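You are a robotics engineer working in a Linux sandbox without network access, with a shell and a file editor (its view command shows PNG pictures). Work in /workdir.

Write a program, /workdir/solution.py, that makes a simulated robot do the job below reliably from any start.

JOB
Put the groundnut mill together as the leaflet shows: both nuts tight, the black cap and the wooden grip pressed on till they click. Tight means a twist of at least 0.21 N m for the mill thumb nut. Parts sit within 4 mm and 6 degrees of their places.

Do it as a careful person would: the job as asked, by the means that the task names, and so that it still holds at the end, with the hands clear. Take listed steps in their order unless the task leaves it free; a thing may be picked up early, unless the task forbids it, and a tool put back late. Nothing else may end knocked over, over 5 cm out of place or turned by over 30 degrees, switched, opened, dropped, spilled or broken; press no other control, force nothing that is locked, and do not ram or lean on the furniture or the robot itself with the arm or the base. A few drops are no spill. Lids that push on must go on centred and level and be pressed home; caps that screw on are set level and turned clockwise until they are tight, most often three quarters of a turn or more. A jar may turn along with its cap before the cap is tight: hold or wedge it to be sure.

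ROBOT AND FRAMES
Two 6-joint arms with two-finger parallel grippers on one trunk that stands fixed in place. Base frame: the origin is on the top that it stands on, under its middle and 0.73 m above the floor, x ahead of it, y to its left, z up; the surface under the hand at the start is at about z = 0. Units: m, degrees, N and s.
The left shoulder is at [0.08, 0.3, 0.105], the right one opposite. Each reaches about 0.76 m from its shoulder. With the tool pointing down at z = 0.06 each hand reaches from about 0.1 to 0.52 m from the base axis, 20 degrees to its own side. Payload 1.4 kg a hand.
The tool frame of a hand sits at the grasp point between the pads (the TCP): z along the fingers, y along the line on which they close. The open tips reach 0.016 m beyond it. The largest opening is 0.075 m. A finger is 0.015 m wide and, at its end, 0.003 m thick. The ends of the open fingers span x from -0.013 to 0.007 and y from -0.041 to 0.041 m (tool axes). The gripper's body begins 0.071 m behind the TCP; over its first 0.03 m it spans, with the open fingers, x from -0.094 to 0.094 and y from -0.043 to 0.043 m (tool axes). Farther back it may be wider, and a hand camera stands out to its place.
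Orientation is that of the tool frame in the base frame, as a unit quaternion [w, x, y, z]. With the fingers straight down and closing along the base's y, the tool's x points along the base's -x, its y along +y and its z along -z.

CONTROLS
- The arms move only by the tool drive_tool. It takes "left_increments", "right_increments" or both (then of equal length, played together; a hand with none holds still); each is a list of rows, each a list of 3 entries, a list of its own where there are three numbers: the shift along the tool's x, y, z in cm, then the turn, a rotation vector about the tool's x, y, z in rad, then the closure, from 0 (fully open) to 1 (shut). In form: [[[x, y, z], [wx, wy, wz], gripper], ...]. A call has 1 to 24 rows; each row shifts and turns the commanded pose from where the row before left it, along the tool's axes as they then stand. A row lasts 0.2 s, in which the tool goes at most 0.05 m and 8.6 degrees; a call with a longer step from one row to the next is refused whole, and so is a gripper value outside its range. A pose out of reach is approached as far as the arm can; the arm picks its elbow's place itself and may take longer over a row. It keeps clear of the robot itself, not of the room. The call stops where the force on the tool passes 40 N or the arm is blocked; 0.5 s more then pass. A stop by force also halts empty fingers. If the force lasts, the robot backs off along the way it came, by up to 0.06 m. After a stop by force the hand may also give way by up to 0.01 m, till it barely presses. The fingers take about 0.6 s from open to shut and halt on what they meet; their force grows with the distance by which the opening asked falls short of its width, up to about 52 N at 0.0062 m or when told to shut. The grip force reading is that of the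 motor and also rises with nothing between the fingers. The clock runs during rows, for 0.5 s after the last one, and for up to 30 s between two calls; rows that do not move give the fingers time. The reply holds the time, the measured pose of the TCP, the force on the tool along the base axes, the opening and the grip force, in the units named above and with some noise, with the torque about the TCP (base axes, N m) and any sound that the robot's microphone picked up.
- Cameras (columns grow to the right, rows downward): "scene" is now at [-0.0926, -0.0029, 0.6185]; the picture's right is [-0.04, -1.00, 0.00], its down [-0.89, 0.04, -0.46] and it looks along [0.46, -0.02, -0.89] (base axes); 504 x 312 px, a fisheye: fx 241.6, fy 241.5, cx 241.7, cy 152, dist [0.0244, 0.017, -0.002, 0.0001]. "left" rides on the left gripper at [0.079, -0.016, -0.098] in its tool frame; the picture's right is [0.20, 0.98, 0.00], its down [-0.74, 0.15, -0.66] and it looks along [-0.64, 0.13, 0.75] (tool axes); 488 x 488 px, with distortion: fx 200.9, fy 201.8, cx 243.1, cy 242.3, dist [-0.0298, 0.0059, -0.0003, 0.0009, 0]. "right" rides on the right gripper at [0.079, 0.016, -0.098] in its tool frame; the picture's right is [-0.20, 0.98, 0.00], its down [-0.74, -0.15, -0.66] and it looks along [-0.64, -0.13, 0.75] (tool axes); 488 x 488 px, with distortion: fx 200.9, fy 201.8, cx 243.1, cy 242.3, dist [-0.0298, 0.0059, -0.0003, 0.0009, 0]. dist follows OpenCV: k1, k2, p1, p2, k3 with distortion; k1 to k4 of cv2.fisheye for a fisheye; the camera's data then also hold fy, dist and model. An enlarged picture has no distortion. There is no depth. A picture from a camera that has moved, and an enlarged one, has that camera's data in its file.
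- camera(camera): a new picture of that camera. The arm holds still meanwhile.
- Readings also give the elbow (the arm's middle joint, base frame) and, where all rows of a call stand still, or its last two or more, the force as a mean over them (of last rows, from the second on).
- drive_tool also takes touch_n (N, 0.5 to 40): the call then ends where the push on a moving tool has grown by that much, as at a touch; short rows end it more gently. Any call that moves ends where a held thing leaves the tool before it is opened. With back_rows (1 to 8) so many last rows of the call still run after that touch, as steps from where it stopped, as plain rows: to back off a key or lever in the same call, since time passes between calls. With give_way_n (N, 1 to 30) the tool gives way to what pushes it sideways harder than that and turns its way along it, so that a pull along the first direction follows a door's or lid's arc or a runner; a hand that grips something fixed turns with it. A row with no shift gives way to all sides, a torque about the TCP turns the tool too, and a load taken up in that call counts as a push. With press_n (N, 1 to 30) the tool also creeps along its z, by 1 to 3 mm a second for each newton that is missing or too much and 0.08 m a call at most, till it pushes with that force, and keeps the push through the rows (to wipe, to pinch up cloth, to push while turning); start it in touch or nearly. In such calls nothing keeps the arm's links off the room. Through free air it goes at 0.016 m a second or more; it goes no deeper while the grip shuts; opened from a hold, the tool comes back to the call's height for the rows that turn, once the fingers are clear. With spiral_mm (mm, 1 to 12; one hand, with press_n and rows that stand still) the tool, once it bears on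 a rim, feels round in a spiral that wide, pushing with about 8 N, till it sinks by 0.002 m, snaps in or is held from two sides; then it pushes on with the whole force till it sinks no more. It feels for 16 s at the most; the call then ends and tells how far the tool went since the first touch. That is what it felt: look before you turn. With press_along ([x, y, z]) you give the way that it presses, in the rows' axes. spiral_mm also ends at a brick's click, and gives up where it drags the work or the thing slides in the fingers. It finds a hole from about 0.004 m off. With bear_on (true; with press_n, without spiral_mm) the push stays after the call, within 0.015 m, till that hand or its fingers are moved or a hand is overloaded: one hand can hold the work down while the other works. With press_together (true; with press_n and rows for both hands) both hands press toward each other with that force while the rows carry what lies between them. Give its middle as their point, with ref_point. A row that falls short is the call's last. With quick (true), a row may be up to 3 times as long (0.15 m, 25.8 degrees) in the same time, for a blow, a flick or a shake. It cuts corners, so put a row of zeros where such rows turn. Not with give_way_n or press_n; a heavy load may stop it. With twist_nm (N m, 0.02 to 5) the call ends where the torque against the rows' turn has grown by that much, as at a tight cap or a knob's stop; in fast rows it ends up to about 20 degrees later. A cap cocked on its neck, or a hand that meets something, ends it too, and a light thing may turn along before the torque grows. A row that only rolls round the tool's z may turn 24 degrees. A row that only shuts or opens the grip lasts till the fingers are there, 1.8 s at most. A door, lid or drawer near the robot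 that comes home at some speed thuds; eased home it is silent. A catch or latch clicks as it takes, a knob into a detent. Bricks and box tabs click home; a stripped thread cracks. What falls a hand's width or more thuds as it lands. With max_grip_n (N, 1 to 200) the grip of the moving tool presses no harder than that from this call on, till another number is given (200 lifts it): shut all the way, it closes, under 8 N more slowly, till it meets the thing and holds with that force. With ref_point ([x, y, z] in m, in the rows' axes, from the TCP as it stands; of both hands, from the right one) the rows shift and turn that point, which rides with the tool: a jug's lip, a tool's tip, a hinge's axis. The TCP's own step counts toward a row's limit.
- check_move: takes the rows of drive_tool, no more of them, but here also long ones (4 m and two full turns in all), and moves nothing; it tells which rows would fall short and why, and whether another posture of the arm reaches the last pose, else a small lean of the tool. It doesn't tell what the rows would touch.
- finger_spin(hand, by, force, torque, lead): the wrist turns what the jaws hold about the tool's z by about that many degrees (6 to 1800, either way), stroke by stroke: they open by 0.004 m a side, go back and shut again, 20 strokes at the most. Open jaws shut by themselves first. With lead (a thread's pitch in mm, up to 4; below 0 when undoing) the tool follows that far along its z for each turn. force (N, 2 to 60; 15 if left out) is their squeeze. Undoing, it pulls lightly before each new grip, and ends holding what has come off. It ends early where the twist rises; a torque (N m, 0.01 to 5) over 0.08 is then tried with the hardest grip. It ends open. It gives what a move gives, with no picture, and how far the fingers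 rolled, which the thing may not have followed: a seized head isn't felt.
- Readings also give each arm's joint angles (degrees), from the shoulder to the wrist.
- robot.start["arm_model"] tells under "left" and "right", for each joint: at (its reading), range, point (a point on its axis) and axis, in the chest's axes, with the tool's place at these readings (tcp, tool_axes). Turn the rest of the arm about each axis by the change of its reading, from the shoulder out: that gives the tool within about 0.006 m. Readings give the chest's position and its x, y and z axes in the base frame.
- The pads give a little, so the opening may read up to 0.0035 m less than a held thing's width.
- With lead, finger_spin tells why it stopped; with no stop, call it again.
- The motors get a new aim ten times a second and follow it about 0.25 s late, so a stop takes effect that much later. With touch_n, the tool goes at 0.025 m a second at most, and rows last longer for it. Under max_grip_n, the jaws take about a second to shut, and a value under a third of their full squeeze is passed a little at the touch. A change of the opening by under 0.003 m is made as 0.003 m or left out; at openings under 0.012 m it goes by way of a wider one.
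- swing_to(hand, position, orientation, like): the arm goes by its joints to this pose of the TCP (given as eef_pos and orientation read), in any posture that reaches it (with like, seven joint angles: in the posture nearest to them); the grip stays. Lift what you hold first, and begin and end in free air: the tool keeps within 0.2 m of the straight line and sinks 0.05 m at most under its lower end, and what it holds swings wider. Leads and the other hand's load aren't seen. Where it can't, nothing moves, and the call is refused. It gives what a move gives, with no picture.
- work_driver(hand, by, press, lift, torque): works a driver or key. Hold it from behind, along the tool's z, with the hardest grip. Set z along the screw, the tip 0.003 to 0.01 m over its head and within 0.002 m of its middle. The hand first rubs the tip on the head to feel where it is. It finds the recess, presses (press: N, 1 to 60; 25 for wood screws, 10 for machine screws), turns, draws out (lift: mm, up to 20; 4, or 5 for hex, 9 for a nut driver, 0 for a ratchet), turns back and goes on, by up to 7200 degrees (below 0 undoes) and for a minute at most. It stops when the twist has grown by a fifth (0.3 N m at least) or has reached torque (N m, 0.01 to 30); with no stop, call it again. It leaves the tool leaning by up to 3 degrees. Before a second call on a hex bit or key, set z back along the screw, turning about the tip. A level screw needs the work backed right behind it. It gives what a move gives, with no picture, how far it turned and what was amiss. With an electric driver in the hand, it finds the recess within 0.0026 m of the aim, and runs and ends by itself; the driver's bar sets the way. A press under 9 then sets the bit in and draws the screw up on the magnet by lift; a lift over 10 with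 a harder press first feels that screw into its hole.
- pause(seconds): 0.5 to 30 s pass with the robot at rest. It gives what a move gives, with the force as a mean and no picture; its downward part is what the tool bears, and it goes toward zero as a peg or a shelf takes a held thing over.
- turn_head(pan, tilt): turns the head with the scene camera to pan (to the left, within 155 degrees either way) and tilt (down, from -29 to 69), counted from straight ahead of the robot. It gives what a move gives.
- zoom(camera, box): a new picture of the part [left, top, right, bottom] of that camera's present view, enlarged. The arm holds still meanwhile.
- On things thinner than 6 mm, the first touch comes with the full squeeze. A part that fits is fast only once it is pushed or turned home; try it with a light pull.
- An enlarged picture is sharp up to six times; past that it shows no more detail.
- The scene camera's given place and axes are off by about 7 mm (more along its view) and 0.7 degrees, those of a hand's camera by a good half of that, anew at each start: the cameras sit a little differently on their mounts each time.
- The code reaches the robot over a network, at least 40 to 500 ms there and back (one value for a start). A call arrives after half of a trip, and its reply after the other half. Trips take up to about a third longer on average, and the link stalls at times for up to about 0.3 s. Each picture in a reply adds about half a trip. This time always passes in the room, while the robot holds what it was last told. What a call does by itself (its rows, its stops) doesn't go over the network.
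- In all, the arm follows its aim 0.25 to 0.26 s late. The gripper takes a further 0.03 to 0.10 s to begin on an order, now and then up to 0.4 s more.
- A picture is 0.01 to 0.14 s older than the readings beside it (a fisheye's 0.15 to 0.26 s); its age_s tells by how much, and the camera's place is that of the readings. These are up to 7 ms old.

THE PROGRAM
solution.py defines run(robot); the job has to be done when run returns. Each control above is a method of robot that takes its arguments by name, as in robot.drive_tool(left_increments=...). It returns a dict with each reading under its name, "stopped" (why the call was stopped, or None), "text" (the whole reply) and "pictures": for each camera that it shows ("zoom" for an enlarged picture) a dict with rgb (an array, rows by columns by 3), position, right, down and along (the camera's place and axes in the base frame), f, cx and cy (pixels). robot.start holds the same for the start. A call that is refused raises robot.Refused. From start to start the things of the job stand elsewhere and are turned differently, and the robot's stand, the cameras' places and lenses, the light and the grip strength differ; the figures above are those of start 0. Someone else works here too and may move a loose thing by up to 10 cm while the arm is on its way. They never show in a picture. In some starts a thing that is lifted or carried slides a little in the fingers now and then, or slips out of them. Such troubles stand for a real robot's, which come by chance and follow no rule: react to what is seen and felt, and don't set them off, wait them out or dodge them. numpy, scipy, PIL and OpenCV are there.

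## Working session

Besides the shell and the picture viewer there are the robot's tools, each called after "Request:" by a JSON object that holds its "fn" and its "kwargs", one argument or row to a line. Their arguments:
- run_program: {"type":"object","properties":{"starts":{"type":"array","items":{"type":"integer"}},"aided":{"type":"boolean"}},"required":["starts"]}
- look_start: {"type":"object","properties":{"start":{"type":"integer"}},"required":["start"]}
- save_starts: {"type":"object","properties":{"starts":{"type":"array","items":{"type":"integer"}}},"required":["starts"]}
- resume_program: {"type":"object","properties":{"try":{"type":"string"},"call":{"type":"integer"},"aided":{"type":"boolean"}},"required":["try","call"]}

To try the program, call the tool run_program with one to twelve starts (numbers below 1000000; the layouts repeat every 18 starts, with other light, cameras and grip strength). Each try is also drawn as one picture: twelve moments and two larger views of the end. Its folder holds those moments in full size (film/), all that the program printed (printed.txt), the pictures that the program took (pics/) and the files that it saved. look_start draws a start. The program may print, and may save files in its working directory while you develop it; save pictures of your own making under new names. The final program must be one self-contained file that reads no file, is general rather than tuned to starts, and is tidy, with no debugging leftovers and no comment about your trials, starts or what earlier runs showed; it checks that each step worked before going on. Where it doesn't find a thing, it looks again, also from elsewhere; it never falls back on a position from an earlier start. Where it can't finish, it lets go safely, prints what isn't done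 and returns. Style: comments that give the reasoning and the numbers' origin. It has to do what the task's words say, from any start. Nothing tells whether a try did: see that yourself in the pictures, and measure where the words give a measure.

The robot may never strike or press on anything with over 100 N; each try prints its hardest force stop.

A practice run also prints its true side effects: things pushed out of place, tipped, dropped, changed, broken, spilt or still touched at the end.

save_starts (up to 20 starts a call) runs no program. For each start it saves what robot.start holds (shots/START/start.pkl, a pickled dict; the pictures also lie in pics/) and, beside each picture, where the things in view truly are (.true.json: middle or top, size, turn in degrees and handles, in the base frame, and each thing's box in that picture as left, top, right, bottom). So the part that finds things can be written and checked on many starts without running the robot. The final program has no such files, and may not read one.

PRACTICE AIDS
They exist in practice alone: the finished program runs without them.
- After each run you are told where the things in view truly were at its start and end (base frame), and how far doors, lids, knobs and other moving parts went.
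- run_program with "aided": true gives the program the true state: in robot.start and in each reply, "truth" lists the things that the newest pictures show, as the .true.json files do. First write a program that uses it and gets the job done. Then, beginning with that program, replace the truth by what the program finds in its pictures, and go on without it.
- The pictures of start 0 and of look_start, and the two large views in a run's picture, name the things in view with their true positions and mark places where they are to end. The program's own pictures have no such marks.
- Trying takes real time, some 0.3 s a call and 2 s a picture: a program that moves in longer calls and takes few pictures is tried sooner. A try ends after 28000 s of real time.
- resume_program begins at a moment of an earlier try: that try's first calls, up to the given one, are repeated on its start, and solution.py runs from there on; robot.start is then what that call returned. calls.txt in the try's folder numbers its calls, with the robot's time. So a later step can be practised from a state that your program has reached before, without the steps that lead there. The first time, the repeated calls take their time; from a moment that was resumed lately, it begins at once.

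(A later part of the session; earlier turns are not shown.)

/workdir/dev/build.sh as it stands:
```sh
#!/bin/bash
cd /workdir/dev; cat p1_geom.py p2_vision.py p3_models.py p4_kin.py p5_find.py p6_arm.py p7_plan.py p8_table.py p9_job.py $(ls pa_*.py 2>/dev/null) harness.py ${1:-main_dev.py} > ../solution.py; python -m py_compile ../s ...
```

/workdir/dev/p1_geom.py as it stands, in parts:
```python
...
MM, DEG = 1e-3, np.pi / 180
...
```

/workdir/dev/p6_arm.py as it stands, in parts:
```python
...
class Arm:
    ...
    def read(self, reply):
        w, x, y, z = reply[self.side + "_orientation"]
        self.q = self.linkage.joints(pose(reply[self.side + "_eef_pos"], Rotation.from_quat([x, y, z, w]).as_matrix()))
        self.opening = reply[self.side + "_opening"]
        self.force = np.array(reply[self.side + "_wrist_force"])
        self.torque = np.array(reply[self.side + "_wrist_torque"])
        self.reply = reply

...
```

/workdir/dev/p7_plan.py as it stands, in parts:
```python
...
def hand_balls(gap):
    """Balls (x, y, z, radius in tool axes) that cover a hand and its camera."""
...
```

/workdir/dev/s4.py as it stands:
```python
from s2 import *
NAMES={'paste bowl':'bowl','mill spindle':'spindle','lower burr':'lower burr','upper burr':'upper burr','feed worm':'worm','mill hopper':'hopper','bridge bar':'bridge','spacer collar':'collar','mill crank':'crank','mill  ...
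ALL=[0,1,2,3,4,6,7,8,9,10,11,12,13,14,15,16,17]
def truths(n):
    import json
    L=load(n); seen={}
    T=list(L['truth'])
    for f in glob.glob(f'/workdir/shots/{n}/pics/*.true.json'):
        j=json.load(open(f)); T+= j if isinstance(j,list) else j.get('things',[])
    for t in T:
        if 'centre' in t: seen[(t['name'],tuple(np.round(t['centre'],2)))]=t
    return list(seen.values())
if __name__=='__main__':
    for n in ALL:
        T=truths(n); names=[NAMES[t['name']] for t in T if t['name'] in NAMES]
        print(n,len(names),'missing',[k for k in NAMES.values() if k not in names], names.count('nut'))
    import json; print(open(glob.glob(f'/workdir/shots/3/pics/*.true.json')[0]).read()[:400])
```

```bash
cd /workdir/dev; cat p7_plan.py p8_table.py
```

```text
# ----------------------------------------------------------------------------
# Free space, grasps and routes.
# ----------------------------------------------------------------------------
def hand_balls(gap):
    """Balls (x, y, z, radius in tool axes) that cover a hand and its camera."""
    balls = []
    for z, xs, radius, out in ((13.5, (-1, 4.5), 2.5, 1.5), (6, (-6, -1, 4), 3, 2), (-3, (-12, -4, 3.5), 4.5, 3.5),
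                               (-14, (-21, -9, 2), 6.5, 5), (-28, (-30, -14, 0), 9, 7),
                               (-45, (-42, -22, -2), 11, 9), (-60, (-50, -26, -2), 13, 9)):
        balls += [(x, side * (gap / MM / 2 + out), z, radius) for x in xs for side in (-1, 1)]
    balls += [(x, y, -89, 19) for x in (-76, -53, -30, -8) for y in (-25, 0, 25)]
    balls += [(-44, 0, -125, 36), (-44, 0, -160, 36), (25, 0, -98, 14), (50, 0, -100, 16),
              (86, -12, -106, 21), (86, 12, -106, 21)]
    return np.array(balls) * MM


def arm_balls(linkage, q):
    """Centres of balls of radius LINK that cover the arm from shoulder to wrist."""
    shoulder, elbow, wrist, cross = np.moveaxis(linkage.skeleton(q), -2, 0)
    flat = unit((cross - linkage.base) * [1, 1, 0])
    motor = cross + 0.045 * np.cross(unit(cross - wrist), np.cross(UP, flat))
    return np.stack([shoulder + s * (elbow - shoulder) for s in (0.2, 0.4, 0.6, 0.8)]
                    + [elbow + s * (wrist - elbow) for s in (0, 0.2, 0.4, 0.6, 0.8, 1)] + [cross, motor], -2)


LINK = 0.042


class Space:
    """What is in the way: the table, points on the things on it, and the wall on its left."""

    def __init__(self, points, wall):
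        self.tree, self.wall = cKDTree(points), wall

    def room(self, centres, radii):
        gap = self.tree.query(centres, distance_upper_bound=float(np.max(radii)) + 0.04)[0]
        return np.minimum(np.minimum(gap, self.wall - centres[..., 1]) - radii, 0.04)

    def clearance(self, arm, q, gap, load=None):
        """The least distance from arm, hand and load (points in tool axes) to anything,
        for each row of joints. The fingertips may come five times as near to the table."""
        T = arm.tools(q)
        balls, links = hand_balls(gap), arm_balls(arm.linkage, q) + arm.drift
        centres = balls[:, :3] @ T[:, :3, :3].transpose(0, 2, 1) + T[:, None, :3, 3]
        small = balls[:, 3] < 0.01
        least = [self.room(centres[:, small], balls[small, 3]), self.room(centres[:, ~small], balls[~small, 3]),
                 self.room(links, LINK), (centres[..., 2] - balls[:, 3]) * np.where(balls[:, 2] > -0.02, 5, 1)]
        # The hand against its own upper arm and base.
        own = np.concatenate([links[:, :4], np.tile(arm.linkage.base + arm.drift + UP * [[-0.03], [0.02]], (len(q), 1, 1))], 1)
        outer = centres[:, [0, 1, -12, -10, -2, -1]]
        least.append(np.linalg.norm(outer[:, :, None] - own[:, None], axis=3).min(2) - LINK - 0.035)
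        if load is not None:
            points = load @ T[:, :3, :3].transpose(0, 2, 1) + T[:, None, :3, 3]
            least += [self.room(points, 0.002), points[..., 2],
                      np.linalg.norm(points[:, :, None] - own[:, None], axis=3).min(2) - LINK - 0.01]
        return np.min([each.min(1) for each in least], 0)

    def merit(self, arm, tools, gap):
        """How good tool poses are, from 0 (only just possible) to 1 (ample room and reach)."""
        q = arm.joints(tools.reshape(-1, 4, 4))
        merit = np.minimum((arm.linkage.slack(q) - 3 * DEG) / (10 * DEG), 1)
        able = merit > 0
        if able.any():
            merit[able] = np.minimum(merit[able], (self.clearance(arm, q[able], gap) - 3 * MM) / (9 * MM))
        return merit.reshape(tools.shape[:-2])

    def route(self, arm, goal, gap, load=None):
        """Joint angles that lead from where the arm is to `goal` through free air:
        the shortest way over a net of way points, its legs checked only as needed."""
        ends = np.array([arm.q, goal])
        raised = arm.joints(lifted(arm.tools(ends), [0.025, 0.05, 0.09, 0.15])).reshape(-1, 6)
        back = arm.joints([T @ pose((0, 0, -d)) for T in arm.tools(ends) for d in (0.04, 0.08)])
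        inward = -np.sign(arm.linkage.base[1])
        net = [arm.joints(pose([*(arm.linkage.base[:2] + r * np.array([np.cos(a), np.sin(a)])), z], hand_axes(a, t * DEG)))
               for a in inward * np.arange(-30, 91, 15) * DEG for r in (0.2, 0.29, 0.38, 0.47)
               for z, t in ((0.1, 15), (0.18, 25), (0.27, 42), (0.36, 70))]
        nodes = np.vstack([raised, back, net])
        nodes = nodes[arm.linkage.slack(nodes) > 3 * DEG]
        nodes = np.vstack([ends, nodes[self.clearance(arm, nodes, gap, load) > 0.008]])
        places, tight = arm.tools(nodes)[:, :3, 3], self.clearance(arm, ends, gap, load)
        if tight[1] < 0:
            raise Trouble(f"there is no room for the {arm.side} arm where it is to go")
        far = (np.linalg.norm(places[:, None] - places, axis=2)
               + 0.1 * np.linalg.norm(nodes[:, None] - nodes, axis=2))
        for margin in (0.022, 0.012):
            cost, checked = far + 0.03, set()
            for _ in range(400):
                total, before = dijkstra(cost, indices=0, return_predecessors=True)
                if not np.isfinite(total[1]):
                    break
                chain = [1]
                while chain[0]:
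                    chain.insert(0, before[chain[0]])
                legs = [leg for leg in zip(chain, chain[1:]) if leg not in checked]
                if not legs:
                    return nodes[chain]
                for i, j in legs:
                    checked.add((i, j))
                    q = np.linspace(nodes[i], nodes[j], int(far[i, j] / 0.012) + 2)
                    # Close to a tight start or goal the margin may be as small as it is there.
                    away = np.linalg.norm(arm.tools(q)[:, None, :3, 3] - places[:2], axis=2)
                    needed = np.minimum(np.min(tight - 0.002 + 0.15 * away, 1), margin)
                    if np.any(self.clearance(arm, q, gap, load) < needed):
                        cost[i, j] = cost[j, i] = np.inf
        raise Trouble(f"there is no free way for the {arm.side} arm")


class Grasp:
    """A way to hold a part: the tool's pose in the part's frame and the width
    between the pads (given in mm and degrees). `slant` leans the whole hand about its
    heading, for a sloping wall. `cost` counts against it when there is a choice."""

    def __init__(self, point, heading, tilt, width, floor=0.0, depth=None, slant=0.0, cost=0.0):
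        lean = turn(slant * DEG * np.array([np.cos(heading * DEG), np.sin(heading * DEG), 0]))
        axes = lean @ hand_axes(heading * DEG, tilt * DEG)
        if depth is None:
            # The pads take the point as deep between them as leaves the tips 3 mm over the floor.
            spare = point[2] - floor - 3 - 6 * abs(axes[2, 0])
            depth = np.clip(16 - spare / max(-axes[2, 2], 0.1), 3, 13)
        self.tool = pose((np.array(point) - axes @ [1, 0, depth]) * MM, axes)
        self.point, self.width, self.slanted = np.array(point) * MM, width * MM, lean @ UP if slant else None
        self.gap = min(self.width + (24 if slant else 18) * MM, WIDEST)
        self.cost = cost + abs(min(abs(tilt), abs(abs(tilt) - 90)) - 25) / 200


def grasps_for(name):
    tilts = (-15, 0, 12, 22, 28, 34, 39, 43)
    sideways = [s * t for s in (-1, 1) for t in range(50, 131, 8)]
    if name in ("lower burr", "upper burr"):
        return [Grasp((0, 0, 9), 0, t, 56) for t in tilts]
    if name == "bowl":
        return [Grasp((0, 0, 18), 0, t, 37.8, floor=5.3) for t in tilts]
    if name == "spindle":
        return [Grasp((0, 0, z), 0, t, 10) for z in (125, 145) for t in (22, 28, 34, 39, 45, 55)]
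    if name == "hopper":
        # Across the cone's wall, which slopes by 33 degrees, and clear of the ears.
        return [Grasp((47 * np.cos(a * DEG), 47 * np.sin(a * DEG), 39), a + 90 * s, t, 5, depth=5, slant=33 * s)
                for a in range(30, 151, 12) for s in (-1, 1) for t in tilts]
    if name == "bridge":
        # Across the middle ring the fingers can turn 24 degrees before they meet the bar.
        return ([Grasp((x, 0, 8), 0, t, 13.6) for x in (-32, 32) for t in tilts]
                + [Grasp((0, 0, 8), h, t, 24, cost=0.1) for h in (-24, -12, 12, 24) for t in tilts])
    if name == "crank":
        return ([Grasp((x, 0, 8), h, t, 13.4) for x in (30, 55) for h in (0, 180) for t in tilts]
                + [Grasp((0, 0, 8), h, t, 24, cost=0.1) for h in (-24, 24, 156, 204) for t in tilts]
                + [Grasp((92, 0, 29), h, t, 7.6, floor=15, cost=0.3) for h in range(0, 360, 20) for t in tilts])
    if name == "grip":
        return [Grasp((0, 0, 20), 0, t, 23.6, depth=9) for t in sideways]
    height, width = {"worm": (22, 24.2), "nut": (13, 29.2), "collar": (19, 22), "cap": (11, 22)}[name]
    return [Grasp((0, 0, height), 0, t, width) for t in tilts]


def alike(kind, T):
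    """The poses in which a part at T looks the same."""
    period = kind.period or 10 * DEG
    return np.array([T @ upright((0, 0, 0), a) for a in np.arange(0, 2 * np.pi - 1e-6, period)])


def lifted(poses, heights):
    out = np.repeat(poses[..., None, :, :], len(heights), -3)
    out[..., 2, 3] += heights
    return out


# ----------------------------------------------------------------------------
# What is where, and the moves that every step shares.
# ----------------------------------------------------------------------------
class Seat:
    """A part's place in the stand's frame (mm). On its way down the part passes `gates`:
    heights at which it meets a peg, each with the points of the part that must be on
    target there. A part that `slides` may be let go on the spindle above its place."""

    def __init__(self, name, height, gates, x=0, yaw=0, slides=False):
        self.name, self.height, self.slides = name, height * MM, slides
        self.gates = [(z * MM, np.array(mouths) * MM) for z, mouths in gates]
        self.top = self.gates[0][0] if name != "hopper" else TIP * MM  # above this it is clear of the mill
        self.place = upright((x * MM, 0, height * MM), yaw * DEG)


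BOSS, STUD, TIP = 62, 178, 217  # the heights of the boss, the studs and the seated spindle
BORE = [(0, 0, 0)]
# In the leaflet's order. The stand's x points to the left; the leaflet has the crank to the right.
SEATS = [Seat("bowl", 30, [(BOSS, BORE)]),
         Seat("spindle", 30, [(BOSS, BORE)]),
         Seat("lower burr", 62, [(TIP, BORE)], slides=True),
         Seat("upper burr", 77, [(TIP, BORE)], slides=True),
         Seat("worm", 98, [(TIP, BORE)], slides=True),
         Seat("hopper", 93, [(STUD - 26.5, [(-POST, 0, 26.5), (POST, 0, 26.5)])]),
         Seat("bridge", 145, [(TIP, BORE), (STUD, [(-POST, 0, 0), (POST, 0, 0)])]),
         Seat("nut", 159, [(STUD, BORE)], x=POST),
         Seat("nut", 159, [(STUD, BORE)], x=-POST),
         Seat("collar", 159, [(TIP, BORE)]),
         Seat("crank", 189, [(TIP, BORE)], yaw=180),
         Seat("cap", 204, [(TIP, BORE)]),
         Seat("grip", 204, [(230, BORE)], x=-92)]

PARK = np.array([0, 130, 75, 40, 0, 0]) * DEG  # folded up and back, out of the head's view
BENCH = np.array([0.04, -0.45]), np.array([0.68, 0.62])  # all of the table that the arms reach
STAND_SKIN = skin_of(STAND, 4 * MM)


class Part:
    def __init__(self, name, T):
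        self.name, self.kind, self.T = name, KINDS[name], T

    @property
    def middle(self):
        return carry(self.T, self.kind.middle)


def rests_of(name):
    """The poses in which a part may rest on the table, the usual one first."""
    if name == "grip":  # on its bulge and its narrow end
        return [pose((0, 0, 11.8 * MM), spins(1, 86.7 * DEG))]
    return [np.eye(4)]


class Table:
    def __init__(self, robot):
        self.robot = robot
        self.arms = [Arm(robot, "left"), Arm(robot, "right")]
        self.stand = self.holder = self.head = self.left_edge = None
        self.loose, self.fitted, self.clutter = [], [], np.zeros((0, 3))
        self.held = None  # (arm, part, the part's pose in tool axes)

    def scene(self, but=None):
        """Everything with a known shape and place."""
        things = [self.holder] * (self.holder is not None) + self.fitted + self.loose
        return [(STAND, self.stand)] + [(p.kind.solids, p.T) for p in things if p is not but]

    def space(self, arm, but=(), more=()):
        things = [self.holder] * (self.holder is not None) + self.fitted + self.loose + list(more)
        other = self.arms[arm is self.arms[0]]
        ways = unit([w for w in np.ndindex(5, 5, 5) if 0 in w or 4 in w] - np.array(2))
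        balls = np.vstack([arm_balls(other.linkage, PARK), other.linkage.base, other.linkage.base - 0.04 * UP,
                           carry(other.linkage.tool(PARK), hand_balls(0.05)[::5, :3]),
                           [(-0.06, 0, z) for z in np.arange(0, 0.7, 0.04)]])  # the last are the head's pole
        # A grab rail runs along the wall, 35 mm beyond the table's edge; the wall is 85 mm beyond.
        rail = [(x, self.left_edge + 0.035, z) for x in np.arange(-0.4, 0.7, 0.01) for z in (0.28, 0.3, 0.32)]
        return Space(np.vstack([carry(self.stand, STAND_SKIN), self.clutter, rail,
                                (balls[:, None] + LINK * ways).reshape(-1, 3) + arm.drift]
                               + [carry(p.T, p.kind.skin) for p in things if p not in but]),
                     self.left_edge + 0.08)

    # ---- looking with the head

    def head_view(self, points=None):
        """The head's view of some points, or else of the whole table."""
        if points is not None:
            return View(self.robot.zoom(camera="scene", box=self.head.box_around(points))["pictures"]["zoom"],
                        self.head.eye)
        pixels = self.head.project(grid(*BENCH, 0.1))
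        low = np.maximum(pixels.min(0), 0)
        high = np.minimum(pixels.max(0) + 10, [self.head.width, self.head.height])
        side = 134  # enlarged nearly four times, a pixel is under a millimetre
        lefts, tops = (np.linspace(a, b - side, int(np.ceil((b - a - 8) / (side - 8)))).astype(int).tolist()
                       for a, b in zip(low, high))
        return View(stitched([self.robot.zoom(camera="scene", box=[x, y, x + side, y + side])["pictures"]["zoom"]
                              for x in lefts for y in tops]), self.head.eye)

    def find_stand(self, view):
        """Finds the stand, and corrects the head camera so that it stands level on z = 0."""
        found = search(view, Colours(view), KINDS["plate"], np.eye(4), *BENCH, [])
        if not found:
            raise Trouble("the stand does not show")
        rough = found[0][1]
        starts = sorted((slide_to_edges(view, STAND, turned_about(rough, UP * a * DEG, rough[:3, 3]), [], 0.015)
                         for a in range(-12, 13, 2)), key=lambda start: -start[1])
        T, support, _ = max((fit([view], STAND, T, [], (0.01, [0.7 * DEG, 0.7 * DEG, 10 * DEG]), rough)
                             for T, _ in starts[:3]), key=lambda f: f[1])
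        if support < 0.45:
            raise Trouble("the stand does not show")
        level = upright([*T[:2, 3], 0], yaw_of(T))
        view.eye = self.head.eye = level @ inverse(T) @ view.eye
        self.stand = upright(level[:3, 3], np.pi / 2 + wrap(yaw_of(T) - np.pi / 2, np.pi))

    def survey(self, names):
        """Parks the arms and finds the named parts, and all else that is in the way."""
        for arm in self.arms:
            self.park(arm)
        view = self.head_view()
        if self.stand is None:
            self.find_stand(view)
        colours = Colours(view)
        self.loose, self.holder = [], None
        # Large and brightly coloured things first: they then explain their share of the picture.
        for name in ("holder", "bowl", "hopper", "crank", "bridge", "nut", "grip", "upper burr",
                     "lower burr", "collar", "worm", "cap"):
            count = 1 if name == "holder" else names.count(name)
            found = search(view, colours, KINDS[name], rests_of(name)[0], *BENCH, self.scene(), count=count)
            parts = [Part(name, T) for score, T in found[:count] if score > 0.9]
            if name != "holder":
                self.loose += parts
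            elif parts:
                self.holder = parts[0]
                if "spindle" in names:
                    self.loose.append(Part("spindle", shifted(self.holder.T, 6 * MM * UP)))
        self.map_clutter(view, colours)

    def map_clutter(self, view, colours):
        """Whatever is neither table nor a known thing is taken to be as big as it could
        be: a column on each spot, as high as the picture stays covered above it."""
        links = [([Lathe([(0, -70), (70, -35), (70, 35), (0, 70)])], pose(centre)) for arm in self.arms
                 for centre in np.vstack([arm_balls(arm.linkage, arm.q)[:5], arm.linkage.base])]
        plates = [([box(-55, 55, -125, 125, 0, 20)], pose(arm.linkage.base * [1, 1, 0])) for arm in self.arms]
        known = silhouette(view, self.scene() + links + plates, 5) | colours.blank
        spots = grid(BENCH[0] - [0, 0.1], BENCH[1] + 0.08, 0.008)
        on_table = view.pick(colours.table & ~colours.blank, view.project(spots), False)
        self.left_edge = float(np.percentile(spots[on_table & (spots[:, 0] > 0.2), 1], 99.8))
        strange = cv2.morphologyEx((~colours.table & ~known).astype(np.uint8), cv2.MORPH_OPEN, np.ones((3, 3))) > 0
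        spots = spots[spots[:, 1] < self.left_edge - 0.012]
        columns = spots[:, None] + np.arange(0, 0.28, 0.008)[:, None] * UP
        pixels = view.project(columns)
        covered = view.pick(strange, pixels, False)
        standing = np.cumprod(covered | ~view.inside(pixels) | view.pick(known, pixels, True), 1) > 0
        standing &= np.cumsum(covered[:, ::-1] | ~view.inside(pixels)[:, ::-1], 1)[:, ::-1] > 0
        self.clutter = columns[standing & covered[:, :1]]

    # ---- moving

    def travel(self, arm, goal, gap=None):
        """Takes the arm through free air to a tool pose or to joint angles."""
        goal = arm.joints(goal) if np.ndim(goal) == 2 else goal
        if arm.linkage.slack(goal) < 0:
            raise Trouble(f"a pose is out of the {arm.side} arm's reach")
        load, width = None, max(arm.opening, gap or 0)
        if self.held and self.held[0] is arm:
            load = carry(self.held[2], skin_of(self.held[1].kind.solids, 0.012))
        nodes = self.space(arm).route(arm, goal, width, load) if self.stand is not None else [arm.q, goal]
        path = []
        for a, b in zip(nodes, nodes[1:]):
            step = inverse(arm.tools(a)) @ arm.tools(b)
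            count = int(max(length(step[:3, 3]) / 0.028, np.abs(b - a).max() / (5 * DEG))) + 3
            path += [a + (b - a) * (1 - np.cos(np.pi * (n + 1) / count)) / 2 for n in range(count)]
        stopped = arm.follow(path, gap and [gap] * len(path))
        if stopped:
            raise Trouble(f"the {arm.side} arm was stopped on its way: {stopped}")

    def park(self, arm):
        if np.abs(arm.q - PARK).max() > 4 * DEG:
            self.travel(arm, PARK, None if self.held else WIDEST)

    def bring_out(self, arm):
        """Only one arm is out at a time. Its first move is to get its bearings."""
        self.park(self.arms[arm is self.arms[0]])
        if arm.at_mill is None:
            heading = np.arctan2(*(self.stand[:2, 3] - arm.linkage.base[:2])[::-1])
            back = np.array([np.cos(heading), np.sin(heading), 0])
            views = np.array([pose(self.stand[:3, 3] - d * back + z * UP, hand_axes(heading, t * DEG))
                              for d in (0.13, 0.18, 0.23, 0.28) for z, t in ((0.17, 18), (0.21, 24), (0.25, 32))])
            q = arm.joints(views)
            room = np.where(arm.linkage.slack(q) > 6 * DEG, self.space(arm).clearance(arm, np.nan_to_num(q), WIDEST), -1)
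            self.travel(arm, views[np.argmax(room)])
            self.get_bearings(arm, rough=True)
        arm.bias, arm.drift = arm.at_mill

    def get_bearings(self, arm, rough=False):
        """Corrects the arm's readings by how its camera sees the stand."""
        view = arm.look(np.vstack([carry(self.stand, hull_of(STAND) * (1.5 if rough else 1.1))]
                                  + [carry(T, hull_of(solids)) for solids, T in self.load()]))
        for attempt in range(4):
            others = self.scene()[1:] + [arm.hand()] + self.load()
            if rough and not attempt:
                T = slide_to_edges(view, STAND, self.stand, others, 0.045)[0]
                T, support, _ = fit([view], STAND, T, others, (0.025, 5 * DEG), self.stand, 10 * MM)
            else:
                T, support = locate(view, STAND, self.stand, others, (6 * MM, 1.5 * DEG), 0.012,
                                    carry(inverse(self.stand), arm.tool[:3, 3]))
            before = arm.tool
            arm.is_at(self.stand @ inverse(T) @ before)
            view.eye = arm.tool @ arm.mount
            if length((arm.tool - before)[:3, 3]) < 3 * MM:
                break
        if support < 0.35:
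            raise Trouble(f"the {arm.side} hand's camera does not make out the stand")
        arm.at_mill = arm.bias, arm.drift
        return view

    def load(self):
        """The held part as a scene."""
        return [(self.held[1].kind.solids, self.held[0].tool @ self.held[2])] if self.held else []
```

```bash
cd /workdir/dev; cat p9_job.py harness.py main_dev.py off.py lg pic
```

```text
# ----------------------------------------------------------------------------
# Choosing how to move a part, taking it up and putting it on.
# ----------------------------------------------------------------------------
class Move:
    """A part goes from `source` to `target` (its poses, each spun about its own
    axis to suit the grasp). It enters turned by `twist`."""

    def __init__(self, merit, arm, grasp, source, target, twist=0.0):
        self.merit, self.arm, self.grasp = merit, arm, grasp
        self.source, self.target, self.twist = source, target, twist


def approach(name, grasp, T):
    """The offset from which the hand goes straight to its grasp on a part at T."""
    tool = T @ grasp.tool
    if name == "spindle" and T[2, 2] > 0.9:
        return -0.045 * tool[:3, 2]
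    if grasp.slanted is not None:
        return 0.045 * T[:3, :3] @ grasp.slanted
    near = carry(T, KINDS[name].skin)
    near = near[np.linalg.norm((near - tool[:3, 3])[:, :2], axis=1) < 0.03]
    return UP * (near[:, 2].max() - tool[2, 3] + 0.035)


class Fitter(Table):
    def pick_merits(self, space, arm, name, T, grasps):
        """For each grasp, how well the arm can take the part from T, and in which spin."""
        spun = alike(KINDS[name], T)
        tools = spun[None] @ np.array([g.tool for g in grasps])[:, None]
        ways = np.zeros(tools.shape[:2] + (4, 3))
        for i, grasp in enumerate(grasps):
            way = T[:3, :3].T @ approach(name, grasp, T)
            ways[i] = np.array([0, 0.5, 1, 0])[:, None] * ((spun[:, :3, :3] @ way)[:, None] if T[2, 2] > 0.9
                                                           else T[:3, :3] @ way)
        ways[..., 3, 2] = 0.058
        tools = np.repeat(tools[:, :, None], 4, 2)
        tools[..., :3, 3] += ways
        merits = space.merit(arm, tools, grasps[0].gap).min(2)
        # Of equally good ways, the one with the wrist straightest; the closing line level.
        q = np.nan_to_num(arm.joints(tools[:, :, 0]))
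        merits = merits - 0.1 * np.abs(q[..., 5]) - (T[2, 2] < 0.9) * np.abs(tools[:, :, 0, 2, 1]) * (merits > 0) * merits
        return merits.max(1), spun[merits.argmax(1)]

    def seat_merits(self, space, arm, seat, tools, width):
        """For each tool pose on the part, how well the arm can bring it to its seat,
        in which spin, and with which twist."""
        spun = alike(KINDS[seat.name], self.stand @ seat.place)
        lowest = seat.top - 0.05 if seat.slides else seat.height + 6 * MM
        heights = np.linspace(lowest, seat.top + 9 * MM, 4) - seat.height
        paths = lifted(spun[None] @ tools[:, None], heights)
        merits = space.merit(arm, paths, width + 8 * MM)
        twists = np.zeros(merits.shape[:2])
        if seat.name == "bridge":  # above the studs it is free to turn on the spindle
            for twist in np.array([-15, 15, -30, 30]) * DEG:
                top = space.merit(arm, turned_about(np.eye(4), twist * UP, self.stand[:3, 3]) @ paths[:, :, 3], width)
                better = top - 0.2 > merits[..., 3]
                twists[better], merits[better, 3] = twist, top[better] - 0.1
        q = np.nan_to_num(arm.joints(paths[:, :, 0]))
        merits = merits.min(2) - 0.1 * np.abs(q[..., 5])
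        best = merits.argmax(1)
        return merits.max(1), spun[best], twists[np.arange(len(best)), best]

    def direct_move(self, part, seat, earlier=()):
        """The best way to take a part straight to its seat, or None. `earlier`
        lists (part, seat) for the steps that will have been done by then."""
        grasps, moves = grasps_for(part.name), []
        for arm in self.arms:
            space = self.space(arm, [part] + [p for p, _ in earlier],
                               [Part(s.name, self.stand @ s.place) for _, s in earlier])
            picks, sources = self.pick_merits(space, arm, part.name, part.T, grasps)
            puts, targets, twists = self.seat_merits(space, arm, seat, np.array([g.tool for g in grasps]),
                                                     max(g.width for g in grasps))
            both = np.minimum(picks, puts)
            i = np.argmax(np.where(both > 0.1, both + 0.2 * (picks + puts) - [g.cost for g in grasps], -9))
            if both[i] > 0.1:
                moves.append(Move(both[i] - grasps[i].cost, arm, grasps[i], sources[i], targets[i], twists[i]))
        return max(moves, key=lambda move: move.merit, default=None)

    # ---- taking up

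    def take(self, part, move):
        arm, grasp, kind = move.arm, move.grasp, part.kind
        self.bring_out(arm)
        part.T = move.source
        way = approach(part.name, grasp, part.T)
        self.travel(arm, shifted(part.T @ grasp.tool, way), grasp.gap)
        self.sight(arm, part, rough=True)
        arm.settle(shifted(part.T @ grasp.tool, 0.75 * way), within=2 * MM)
        self.sight(arm, part)
        if arm.line(shifted(part.T @ grasp.tool, 2 * MM * UP), touch_n=25):
            raise Trouble(f"the fingers met something on their way to the {part.name}")
        self.sight(arm, part)
        arm.settle(part.T @ grasp.tool, within=1 * MM)
        hold = inverse(arm.tool) @ part.T
        arm.set_gap(0)
        if abs(arm.opening + 1.5 * MM - grasp.width) > 4 * MM:
            raise Trouble(f"the fingers closed to {arm.opening / MM:.0f} mm on the {part.name}")
        hold[1, 3] -= carry(hold, grasp.point)[1]  # closing has centred it
        self.loose.remove(part)
        self.held = arm, part, hold
        self.grasp = grasp
        if arm.line(shifted(arm.tool, 0.058 * UP)):
            raise Trouble(f"the {part.name} could not be lifted")
        self.see_hold()

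    def sight(self, arm, part, rough=False):
        """Corrects the arm's readings, and the part's turn, by how the hand's camera sees
        the part. The spindle is too slim for that; its holder serves instead."""
        mark = self.holder if part.name == "spindle" and part.T[2, 2] > 0.9 else part
        kind, margin, T = mark.kind, 0.022 if rough else 0.008, mark.T
        view = arm.look(around(np.vstack([carry(p.T, p.kind.corners) for p in (mark, part)]), margin))
        others = self.scene(but=mark) + [arm.hand()]
        if rough:
            rest = shifted(T, -mark.middle * [1, 1, 0])
            turns = [0] if not kind.period and T[2, 2] > 0.9 else np.arange(-6, 7, 3) * DEG
            found = search(view, Colours(view), kind, rest, mark.middle - margin, mark.middle + margin, others, turns)
            if not found or found[0][0] < 0.6:
                raise Trouble(f"the {mark.name} is not where it was")
            T = found[0][1]
        spread = ([0.01, 0.01, 0.006] if rough else 0.004, np.array([1, 1, 3]) * DEG)
        T, support = locate(view, kind.solids, T, others, spread, 0.008)
        if support < 0.25:
            raise Trouble(f"the {mark.name} is not where it was")
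        # The part rests level, so a tilt in the picture is the hand's.
        tilt, middle = swing(T[:3, :3] @ mark.T[2, :3], UP), carry(T, kind.middle)
        arm.is_at(shifted(turned_about(arm.tool, tilt, middle), mark.middle - middle))
        if kind.period or mark.T[2, 2] < 0.9:
            mark.T = turned_about(mark.T, UP * turn_of(T @ inverse(mark.T))[2], mark.middle)
        if mark is not part:
            view.eye = arm.tool @ arm.mount
            self.see_lean(view, part, [arm.hand()])

    def see_lean(self, view, spindle, others):
        """Measures how the spindle leans in its bore."""
        spindle.T = fit([view], spindle.kind.solids, spindle.T, self.scene(but=spindle) + others,
                        (0.3 * MM, 0.8 * DEG), None, 3 * MM, np.array([0, 0, 0.015]))[0]

    def see_hold(self, view=None):
        """Measures how the part sits in the fingers."""
        arm, part, hold = self.held
        if abs(arm.opening + 1.5 * MM - self.grasp.width) > 5 * MM:
            self.held = None
            raise Trouble(f"the {part.name} has slipped out of the fingers")
        view = view or arm.look(around(carry(arm.tool @ hold, part.kind.corners), 6 * MM))
        eye, view.eye = view.eye, arm.mount
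        fingers = [(hand_solids(arm.opening), np.eye(4))]
        spread = (np.array([1.5, 0.7, 1.5]) * MM, np.array([2, 3, 2]) * DEG)
        seen, support, _ = fit([view], part.kind.solids, hold, fingers, spread, reach=2.5 * MM, pivot=self.grasp.point)
        if not part.kind.period:  # a round part's spin does not show
            seen = pose(seen[:3, 3], turn(swing(hold[:3, 2], seen[:3, 2])) @ hold[:3, :3])
        self.held, view.eye = (arm, part, seen), eye

    # ---- putting on

    def see_spindle(self, arm):
        spindle = next(p for p in self.fitted if p.name == "spindle")
        view = arm.look(around(carry(spindle.T, [[0, 0, 0.14], [0, 0, 0.187]]), 12 * MM))
        self.see_lean(view, spindle, [arm.hand()] + self.load())
        return spindle.T

    def observe(self):
        """One picture tells where the held part is over the stand. Returns its pose."""
        arm = self.held[0]
        self.see_hold(self.get_bearings(arm))
        return arm.tool @ self.held[2]

    def line_up(self, goal, mouths):
        """Brings the held part to a pose, by eye, above all its points `mouths`.
        The arm scatters by most of a millimetre from one move to the next."""
        arm = self.held[0]
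        for attempt in range(5):
            T = self.observe()
            miss = np.linalg.norm((carry(goal, mouths) - carry(T, mouths)) * [1, 1, 0.5], axis=1).max()
            if miss < (0.8 + 0.2 * attempt + 0.4 * (len(mouths) - 1)) * MM and angle_between(T[:3, 2], UP) < 1.5 * DEG:
                return
            arm.settle(goal @ inverse(self.held[2]), carry(self.held[2], mouths.mean(0)))

    def pass_gate(self, goal, mouths):
        """Starts the held part on a peg; `goal` is its pose as the two just meet."""
        arm = self.held[0]
        for x, y in ((0, 0), (0, 0), (1, 0), (-1, 0), (0, 1), (0, -1)):
            self.line_up(shifted(goal, np.array([1.5 * x, 1.5 * y, 3]) * MM), mouths)
            point = carry(self.held[2], mouths.mean(0))
            arm.nudge(point, -11 * MM * UP, 3)
            sunk = goal[2, 3] - self.observe()[2, 3]
            log('  SUNK %.1f' % (sunk / MM))
            if sunk > 3 * MM:
                return
            arm.nudge(point, 11 * MM * UP, 2)
        raise Trouble(f"the {self.held[1].name} does not go on")

    def put_on(self, seat, move):
        arm, part, hold = self.held
        arm.bias, arm.drift = arm.at_mill
        off = np.zeros(3)

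        def part_at(height, twist=0.0):
            lean = off * (height - 0.04) / 0.177
            return shifted(turned_about(move.target, twist * UP, move.target[:3, 3]), UP * (height - seat.height) + lean)

        self.travel(arm, part_at(seat.top + 15 * MM, move.twist) @ inverse(hold))
        self.observe()
        if seat.slides:
            off = (carry(self.see_spindle(arm), [0, 0, 0.187]) - self.stand[:3, 3]) * [1, 1, 0]
        for height, mouths in seat.gates:
            twist = move.twist if height == seat.top else 0.0
            if self.observe_height() - height > 0.02:
                arm.line(part_at(height + 6 * MM, twist) @ inverse(self.held[2]), touch_n=12)
            else:
                arm.settle(part_at(height + 3 * MM, twist) @ inverse(self.held[2]), carry(self.held[2], mouths.mean(0)))
            self.pass_gate(part_at(height, twist), mouths)
        lowest = max(seat.top - 0.085, seat.height) if seat.slides else seat.height + 2 * MM
        arm.line(part_at(lowest) @ inverse(self.held[2]), 0.025, touch_n=12)
        log('  LOWERED %.1f' % ((self.observe()[2, 3] - lowest) / MM))
        arm.set_gap(self.grasp.width + 10 * MM)
        part.T, self.held = move.target, None
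        self.fitted.append(part)
        arm.line(shifted(arm.tool, UP * (seat.top + 0.012 - lowest)))
        self.get_bearings(arm)

    def observe_height(self):
        return (self.held[0].tool @ self.held[2])[2, 3]

    def begin(self):
        for arm in self.arms:
            self.travel(arm, pose([0.33, arm.tool[1, 3], 0.3], hand_axes(0, 50 * DEG)))
            self.park(arm)
            arm.find_mount()
        self.robot.turn_head(pan=8, tilt=54)
        self.head = View(self.robot.camera(camera="scene")["pictures"]["scene"])
        self.survey([seat.name for seat in SEATS])

    def step(self, seat):
        part = next(p for p in self.loose if p.name == seat.name)
        move = self.direct_move(part, seat)
        self.take(part, move)
        self.put_on(seat, move)


# ======================= development harness (not in the final file)
import pickle, time, os, sys, traceback
np.set_printoptions(linewidth=200, suppress=True, precision=2)
LOG = open('log.txt', 'w')
def log(*a):
    print(f'[{Count.n}]', *a, file=LOG, flush=True)
class Count:
    n = 0
    last = -1
    truth = []
NAMES = {'bowl': 'paste bowl', 'spindle': 'mill spindle', 'worm': 'feed worm', 'hopper': 'mill hopper', 'bridge': 'bridge bar', 'collar': 'spacer collar', 'crank': 'mill crank', 'nut': 'mill thumb nut', 'cap': 'spindle cap', 'grip': 'crank grip', 'lower burr': 'lower burr', 'upper burr': 'upper burr'}
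def true(name):
    return ' '.join(f"{[round(c * 1000) for c in t['centre']]} yaw {t['yaw']:.0f} tilt {t['tilt']}" for t in Count.truth if t['name'] == NAMES[name])
class Spy:
    def __init__(s, r): s.r = r; s.start = r.start; s.Refused = r.Refused
    def __getattr__(s, k):
        f = getattr(s.r, k)
        def g(**kw):
            out = f(**kw); Count.n += 1
            if out.get('truth'):
                tr = out['truth']; Count.truth = tr['things'] if isinstance(tr, dict) else tr
            if k == 'drive_tool':
                h = 'left' if 'left_increments' in kw else 'right'
                extra = [l for l in out['text'].split('\n') if not l.startswith(('stops so far', 'left_', 'right_', 'time_s', 'chest', 'head pan', 'left joints', 'right joints'))]
                log('   drive', h[0], len(kw[h + '_increments']), {a: b for a, b in kw.items() if 'incr' not in a} or '', np.array(out[h + '_eef_pos']) * 1000,
                    'F', np.round(out[h + '_wrist_force']).astype(int), 'M', np.array(out[h + '_wrist_torque']), 'o %.1f' % (out[h + '_opening'] * 1000), out['stopped'] or '', ' '.join(extra).split('stopped in row')[0][:200])
            return out
        return g
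def overlay(view, scene, others=()):
    im = view.rgb.copy()
    for i, (s, T) in enumerate(scene):
        p, a = visible_edges(view, s, T, [x for j, x in enumerate(scene) if j != i] + list(others), 7)
        for u in (view.project(p) if len(p) else []): cv2.circle(im, tuple(np.round(u * 16).astype(int)), 12, (0, 255, 0), -1, cv2.LINE_AA, 4)
    return im
DUMP = open('views.pkl', 'wb')
def report(who, view, solids, T, sup, P, others, pivot):
    m = hull_of(solids).mean(0) if pivot is None else pivot
    name = next((k for k, v in KINDS.items() if v.solids is solids), 'stand' if solids is STAND else 'other')
    log('   ', who, name, 'sup %.2f' % sup, 'd', (carry(T, m) - carry(P, m)) * 1000, 'r', turn_of(T @ inverse(P)) / DEG)
    cv2.imwrite(f'f{Count.n:04d}_{who}_{name.replace(" ", "")}.jpg', overlay(view, [(solids, T)], others)[..., ::-1])
    nm = lambda s: next((k for k, v in KINDS.items() if v.solids is s), None) or ('stand' if s is STAND else (abs(s[1].top[0, 1]) + 0.0006) * 2)
    pickle.dump(dict(n=Count.n, who=who, name=name, png=cv2.imencode('.png', view.rgb)[1], focal=view.focal, centre=view.centre, eye=view.eye, T=T, sup=sup,
                     others=[(nm(s), X) for s, X in others], truth=Count.truth), DUMP); DUMP.flush()
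def caller():
    who = sys._getframe(2)
    while who.f_code.co_name.startswith('<'): who = who.f_back
    return who.f_code.co_name
_fit = fit
def fit(views, solids, T, others=(), spread=(5 * MM, 3 * DEG), prior=None, reach=4 * MM, pivot=None):
    out = _fit(views, solids, T, others, spread, prior, reach, pivot)
    if caller() not in ('judged', 'find_stand', 'locate', 'get_bearings'):
        report(caller(), views[0], solids, out[0], out[1], T if prior is None else prior, others, pivot)
    return out
_locate = locate
def locate(view, solids, T, others, spread, reach, pivot=None):
    out = _locate(view, solids, T, others, spread, reach, pivot)
    report(caller(), view, solids, out[0], out[1], T, others, pivot); return out
_travel = Table.travel
def travel(s, arm, goal, gap=None):
    t = time.time(); _travel(s, arm, goal, gap); log('travel', arm.side, 'q', np.round(arm.q / DEG), 't %.1f' % (time.time() - t))
Table.travel = travel
_observe = Fitter.observe
def observe(s):
    T = _observe(s); p = s.held[1]
    log('  OBS', p.name, 'origin-stand', (T[:3, 3] - s.stand[:3, 3]) * 1000, 'lean', T[:2, 2] / DEG, 'yaw %.1f' % (yaw_of(T) / DEG), 'mid', carry(T, p.kind.middle) * 1000, 'TRUE', true(p.name)); return T
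Fitter.observe = observe
_take = Fitter.take
def take(s, part, m):
    T = m.source @ m.grasp.tool; Z = m.target @ m.grasp.tool
    f = lambda T: 'head %.0f tilt %.0f' % (np.arctan2(-T[0, 1], T[1, 1]) / DEG, np.arccos(-T[2, 2]) / DEG)
    log('=== TAKE', part.name, m.arm.side, 'merit %.2f' % m.merit, 'at', part.middle * 1000, f(T), '->', f(Z), 'pt', m.grasp.point * 1000, 'twist %.0f' % (m.twist / DEG)); return _take(s, part, m)
Fitter.take = take
def pack(job):
    P = lambda p: p and (p.name, p.T)
    arms = [{k: v for k, v in a.__dict__.items() if k not in ('robot', 'linkage', 'reply', 'lens')} for a in job.arms]
    d = {k: v for k, v in job.__dict__.items() if k not in ('robot', 'arms', 'loose', 'fitted', 'holder', 'held', 'head', 'grasp', 'move')}
    held = job.held and (job.arms.index(job.held[0]), P(job.held[1]), job.held[2], job.grasp.__dict__)
    lens = lambda v: {k: x for k, x in v.__dict__.items() if k not in ('rgb', 'log')}
    return dict(d=d, arms=arms, links=[a.linkage.__dict__ for a in job.arms], lenses=[lens(a.lens) for a in job.arms], loose=[P(p) for p in job.loose], fitted=[P(p) for p in job.fitted], holder=P(job.holder), held=held, head=lens(job.head), n=Count.n)
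def unpack(S, robot, cls):
    def make(c, d):
        o = c.__new__(c); o.__dict__.update(d); return o
    job = make(cls, S['d']); job.robot = robot
    job.arms = [make(Arm, dict(a, robot=robot, linkage=make(Linkage, k), lens=make(View, l))) for a, k, l in zip(S['arms'], S['links'], S['lenses'])]
    job.loose = [Part(*p) for p in S['loose']]; job.fitted = [Part(*p) for p in S['fitted']]; job.holder = S['holder'] and Part(*S['holder'])
    job.head = make(View, S['head']); job.held = S['held'] and (job.arms[S['held'][0]], Part(*S['held'][1]), S['held'][2])
    if job.held: job.grasp = make(Grasp, S['held'][3])
    for a in job.arms:
        if not hasattr(a, 'at_mill'): a.at_mill = None
    Count.n = S['n']; return job
def save(job, tag):
    pickle.dump(pack(job), open(f'state_{tag}.pkl', 'wb')); log('#### saved', tag); print(tag, Count.n, end='; ')
def resume(robot, path, cls):
    job = unpack(pickle.load(open(path, 'rb')), robot, cls)
    return job
def run(robot):
    robot = Spy(robot)
    try:
        job = resume(robot, '/workdir/runs/015_start0/state_1.pkl', Fitter)
        for i in range(1, 7):
            job.step(SEATS[i]); save(job, i + 1)
            log('TRUE', [(p.name, true(p.name)) for p in job.fitted])
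    except Exception:
        log(traceback.format_exc()); print(traceback.format_exc()[-400:])
import pickle,sys,os
os.environ['OMP_NUM_THREADS']='1'
os.chdir('/tmp')
src=open('/workdir/solution.py').read()
exec(src[:src.index('def run(robot)')])
sys.path.insert(0,'/workdir/dev'); from mont import mont
def log(*a): print(*a)
#!/bin/bash
# lg RUN [from] [to] [grep -v pattern]
d=$(ls -d /workdir/runs/$1* | head -1)
awk -F'[][]' -v a=${2:-0} -v b=${3:-99999} '$2+0>=a && $2+0<=b || $0 !~ /^\[/' $d/log.txt | grep -Ev "${4:-  drive|get_bearings|see_hold|travel}" | sed 's/  */ /g' | cut -c1-${W:-170}
#!/usr/bin/env python
# pic RUN size cols pattern...
import sys,glob,cv2
sys.path.insert(0,'/workdir/dev'); from mont import mont
d=sorted(glob.glob('/workdir/runs/'+sys.argv[1]+'*'))[0]
fs=[f for p in sys.argv[4:] for f in sorted(glob.glob(d+'/'+p+'*'))]
mont([cv2.imread(f)[...,::-1] for f in fs],int(sys.argv[3]),int(sys.argv[2]),'/tmp/m.png',[f.split('/')[-1][:-4] for f in fs]); print(len(fs))
```

```bash
cd /workdir; ls; ls runs; ls start0/pics; cat runs/015_start0/printed.txt | head -40
```

```text
__pycache__
dev
pics
runs
shots
solution.py
start0
002_start0
003_start0
004_start0
005_start0
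006_start0
007_start0
007_start14
007_start3
008_start0
008_start1
008_start2
008_start3
008_start4
008_start6
008_start7
008_start8
008_start9
009_start10
009_start11
009_start12
009_start13
009_start14
009_start15
009_start16
009_start17
010_start0
011_start0
012_start0
013_start0
014_start0
015_start0
016_start0
017_start0
018_start0
000_left.json
000_left.png
000_right.json
000_right.png
000_scene.json
000_scene.png
1 50;  "solution.py", line 1585, in observe
    T = _observe(s); p = s.held[1]
  File "solution.py", line 1446, in observe
    self.see_hold(self.get_bearings(arm))
                  ~~~~~~~~~~~~~~~~~^^^^^
  File "solution.py", line 1278, in get_bearings
    raise Trouble(f"the {arm.side} hand's camera does not make out the stand")
<run_path>.Trouble: the right hand's camera does not make out the stand
```

View /workdir/start0/pics/000_scene.png

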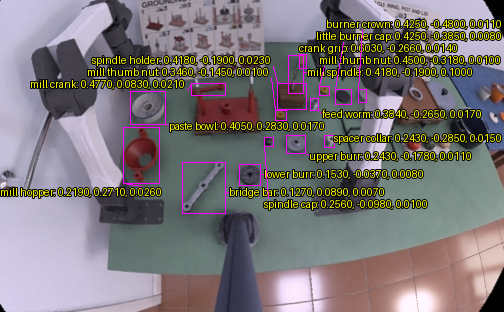

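```bash
cd /workdir/dev; python - <<'E'
s=open('p7_plan.py').read()
a=s.index('def hand_balls'); b=s.index('def arm_balls')
s=s[:a]+'''def hand_balls(gap):
    """Balls (x, y, z, radius in tool axes) that cover a hand and its camera.
    A finger is a wedge that widens away from the camera at 45 degrees."""
    balls = []
    for z, xs, radius, out in ((13.5, (-2, 3.5), 2.5, 1.3), (7.5, (-9, -3, 3), 3.2, 2.2), (0, (-15, -6, 3.5), 4.5, 3),
                               (-11, (-24, -11, 2), 6.5, 4.5), (-24, (-35, -18, -1), 9, 7.5),
                               (-40, (-54, -29, -3), 12, 10.5), (-59, (-82, -56, -30, -4), 14, 12.5)):
        balls += [(x, side * (gap / MM / 2 + out), z, radius) for x in xs for side in (-1, 1)]
    balls += [(x, y, -84, 16) for x in (-82, -57, -32, -7) for y in (-28, 0, 28)]
    balls += [(-68, 0, -105, 30), (-40, 0, -125, 33), (-44, 0, -162, 36), (12, 0, -119, 12), (42, 0, -116, 16),
              (84, -16, -111, 22), (84, 16, -111, 22)]
    return np.array(balls) * MM


'''+s[b:]
s=s.replace("outer = centres[:, [0, 1, -12, -10, -2, -1]]","outer = centres[:, [0, 1, -10, -8, -2, -1]]")
open('p7_plan.py','w').write(s)
E
cat s11.py; ls -la --time-style=full-iso ../runs/013_start0 | sed -n '2,8p;$p'; head -3 ../runs/013_start0/calls.txt; tail -2 ../runs/013_start0/calls.txt
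```

```text
from s4 import *
import sys,time
LAY=pickle.load(open('layouts.pkl','rb'))
class R: start=pickle.load(open('/workdir/shots/0/start.pkl','rb'))
arms=[Arm(R,'left'),Arm(R,'right')]
SEATS=[('bowl',0,26,59,0),('spindle',0,28,59,0),('lower burr',0,59,215,0),('upper burr',0,74,215,0),('worm',0,95,215,0),('hopper',0,90.5,215,0),('bridge',0,143,215,0),('nut',72,157,178,0),('nut',-72,157,178,0),('collar',0,157,215,0),('crank',0,187,215,np.pi),('cap',0,201,215,0),('grip',-92,202,228,0)]
def lying_alike(T):
    # spin so that closing axis is level
    a=T[:3,2]; y=unit(np.cross(UP,a)); return np.array([pose(T[:3,3],np.c_[np.cross(s*y,a),s*y,a]) for s in (1,-1)])
for n in ([int(a) for a in sys.argv[1:]] or ALL):
    out,S=LAY[n]; S=upright(S[:3,3],90*DEG)
    loose=[[k,x[2]] for k,v in out.items() if k[-1]!='2' for x in v]; loose.append(['spindle',upright(out['holder'][0][2][:3,3]+6*MM*UP)])
    fixed=[carry(S,skin_of(STAND,4*MM)),np.array([[x,S[1,3]+0.37,0.3] for x in np.arange(0,0.6,.01)]),np.array([[S[0,3]+0.23+z*0.3,S[1,3]+y,z] for y in np.arange(-.13,.25,.01) for z in np.arange(0,.27,.01)])]
    line=f'{n:2d} y{S[1,3]:.2f} '; t0=time.time()
    for name,x,seat,entry,yaw in SEATS:
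        k=KINDS[name]; i=[j for j,l in enumerate(loose) if l[0]==name][0]; P=loose[i][1]
        sp=Space(np.vstack(fixed+[carry(T,KINDS[m].skin) for j,(m,T) in enumerate(loose) if j!=i]),S[1,3]+0.42)
        Z=S@upright((x*MM,0,seat*MM),yaw); G=grasps_for(name); GT=np.array([g.tool for g in G]); s=''
        low=max(seat,entry-45) if 'burr' in name or name=='worm' else seat
        for a in arms:
            src=sp.merit(a,lifted(alike(k,P)[None]@GT[:,None],np.array([0,0.03,0.06])),G[0].gap).min(-1).max(-1)
            dst=sp.merit(a,lifted(alike(k,Z)[None]@GT[:,None],(np.linspace(low+6,entry+7,4)-seat)*MM),G[0].width+8*MM).min(-1).max(-1)
            b=np.minimum(src,dst); f=lambda m:'-' if m<=0 else str(min(int(m*10),9))
            s+=f(b.max())+f(src.max())+f(dst.max())+'/'
        line+=f'{name[:3]}:{s[:-1]} '; loose.pop(i); fixed.append(carry(Z,k.skin))
    print(line)
drwxr-xr-x  4 agent agent    4096 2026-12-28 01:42:21.273316597 +0000 .
drwxr-xr-x 36 agent agent    4096 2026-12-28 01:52:28.697345635 +0000 ..
-rw-r--r--  1 agent agent    4867 1970-01-01 00:00:00.000000000 +0000 calls.txt
-rw-r--r--  1 agent agent   67971 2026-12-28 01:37:36.536607250 +0000 f0017_get_bearings_stand.jpg
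-rw-r--r--  1 agent agent   58862 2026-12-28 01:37:39.495946070 +0000 f0019_sight_bowl.jpg
-rw-r--r--  1 agent agent   62198 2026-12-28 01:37:41.143437095 +0000 f0022_sight_bowl.jpg
-rw-r--r--  1 agent agent   59690 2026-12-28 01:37:42.557219381 +0000 f0024_sight_bowl.jpg
-rw-r--r--  1 agent agent 1420299 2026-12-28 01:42:03.515906099 +0000 state_4.pkl
1 3.4 s drive_tool
2 6.6 s drive_tool
3 6.6 s zoom
236 280.0 s drive_tool
237 280.0 s zoom
```

```bash
cd /workdir/dev; ./build.sh
```

```text
(no output)
```

Request:
{"fn": "resume_program", "kwargs": {
  "try": "015_start0",
  "call": 50,
  "aided": true
}}

```text
start 0: the program ran to its end; ended at 137 s after 52 calls; force stops 0; side effects: none; picture: runs/019_start0/film.png
truly, at the start (base frame, m): paste bowl middle [0.405, 0.283, 0.017], turned -98.0 degrees; mill spindle middle [0.418, -0.19, 0.1], turned -92.0 degrees; lower burr middle [0.153, -0.037, 0.008], turned 146.0 degrees; upper burr middle [0.243, -0.178, 0.011], turned -37.0 degrees; feed worm middle [0.384, -0.265, 0.017], turned 147.0 degrees; mill hopper middle [0.219, 0.271, 0.026], turned -176.0 degrees; bridge bar middle [0.127, 0.089, 0.007], turned 143.0 degrees; spacer collar middle [0.243, -0.285, 0.015], turned 36.0 degrees; mill crank middle [0.477, 0.083, 0.021], turned 99.0 degrees; mill thumb nut middle [0.346, -0.145, 0.01], turned -18.0 degrees; mill thumb nut middle [0.45, -0.318, 0.01], turned 32.0 degrees; spindle cap middle [0.256, -0.098, 0.01], turned -14.0 degrees; crank grip middle [0.603, -0.266, 0.014], turned -25.0 degrees; little burner cap middle [0.425, -0.385, 0.008], turned -90.0 degrees; spindle holder middle [0.418, -0.19, 0.023], turned -92.0 degrees; burner crown middle [0.425,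 -0.48, 0.011], turned -90.0 degrees
truly, at the end (base frame, m): paste bowl middle [0.356, 0.021, 0.047], turned -138.0 degrees; mill spindle middle [0.356, 0.02, 0.124], turned -63.0 degrees; lower burr middle [0.15, -0.097, 0.008], turned 147.0 degrees; upper burr middle [0.243, -0.178, 0.011], turned -37.0 degrees; feed worm middle [0.384, -0.265, 0.017], turned 147.0 degrees; mill hopper middle [0.219, 0.271, 0.026], turned -176.0 degrees; bridge bar middle [0.127, 0.089, 0.007], turned 143.0 degrees; spacer collar middle [0.243, -0.285, 0.015], turned 36.0 degrees; mill crank middle [0.477, 0.083, 0.021], turned 99.0 degrees; mill thumb nut middle [0.346, -0.145, 0.01], turned -18.0 degrees; mill thumb nut middle [0.45, -0.318, 0.01], turned 32.0 degrees; spindle cap middle [0.256, -0.098, 0.01], turned -14.0 degrees; crank grip middle [0.603, -0.266, 0.014], turned -25.0 degrees; mill stand middle [0.356, 0.02, 0.089], turned -90.0 degrees; spindle holder middle [0.418, -0.19, 0.023], turned -92.0 degrees; square pan support middle [0.27, -0.435, 0.023], turned -90.0 degrees
2 98;                                                                                                               ~~~~~^^^^^^^^^^^^
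  File "solution.py", line 1381, in take
    self.sight(arm, part, rough=True)
    ~~~~~~~~~~^^^^^^^^^^^^^^^^^^^^^^^
  File "solution.py", line 1412, in sight
    raise Trouble(f"the {mark.name} is not where it was")
<run_path>.Trouble: the lower burr is not where it was
```

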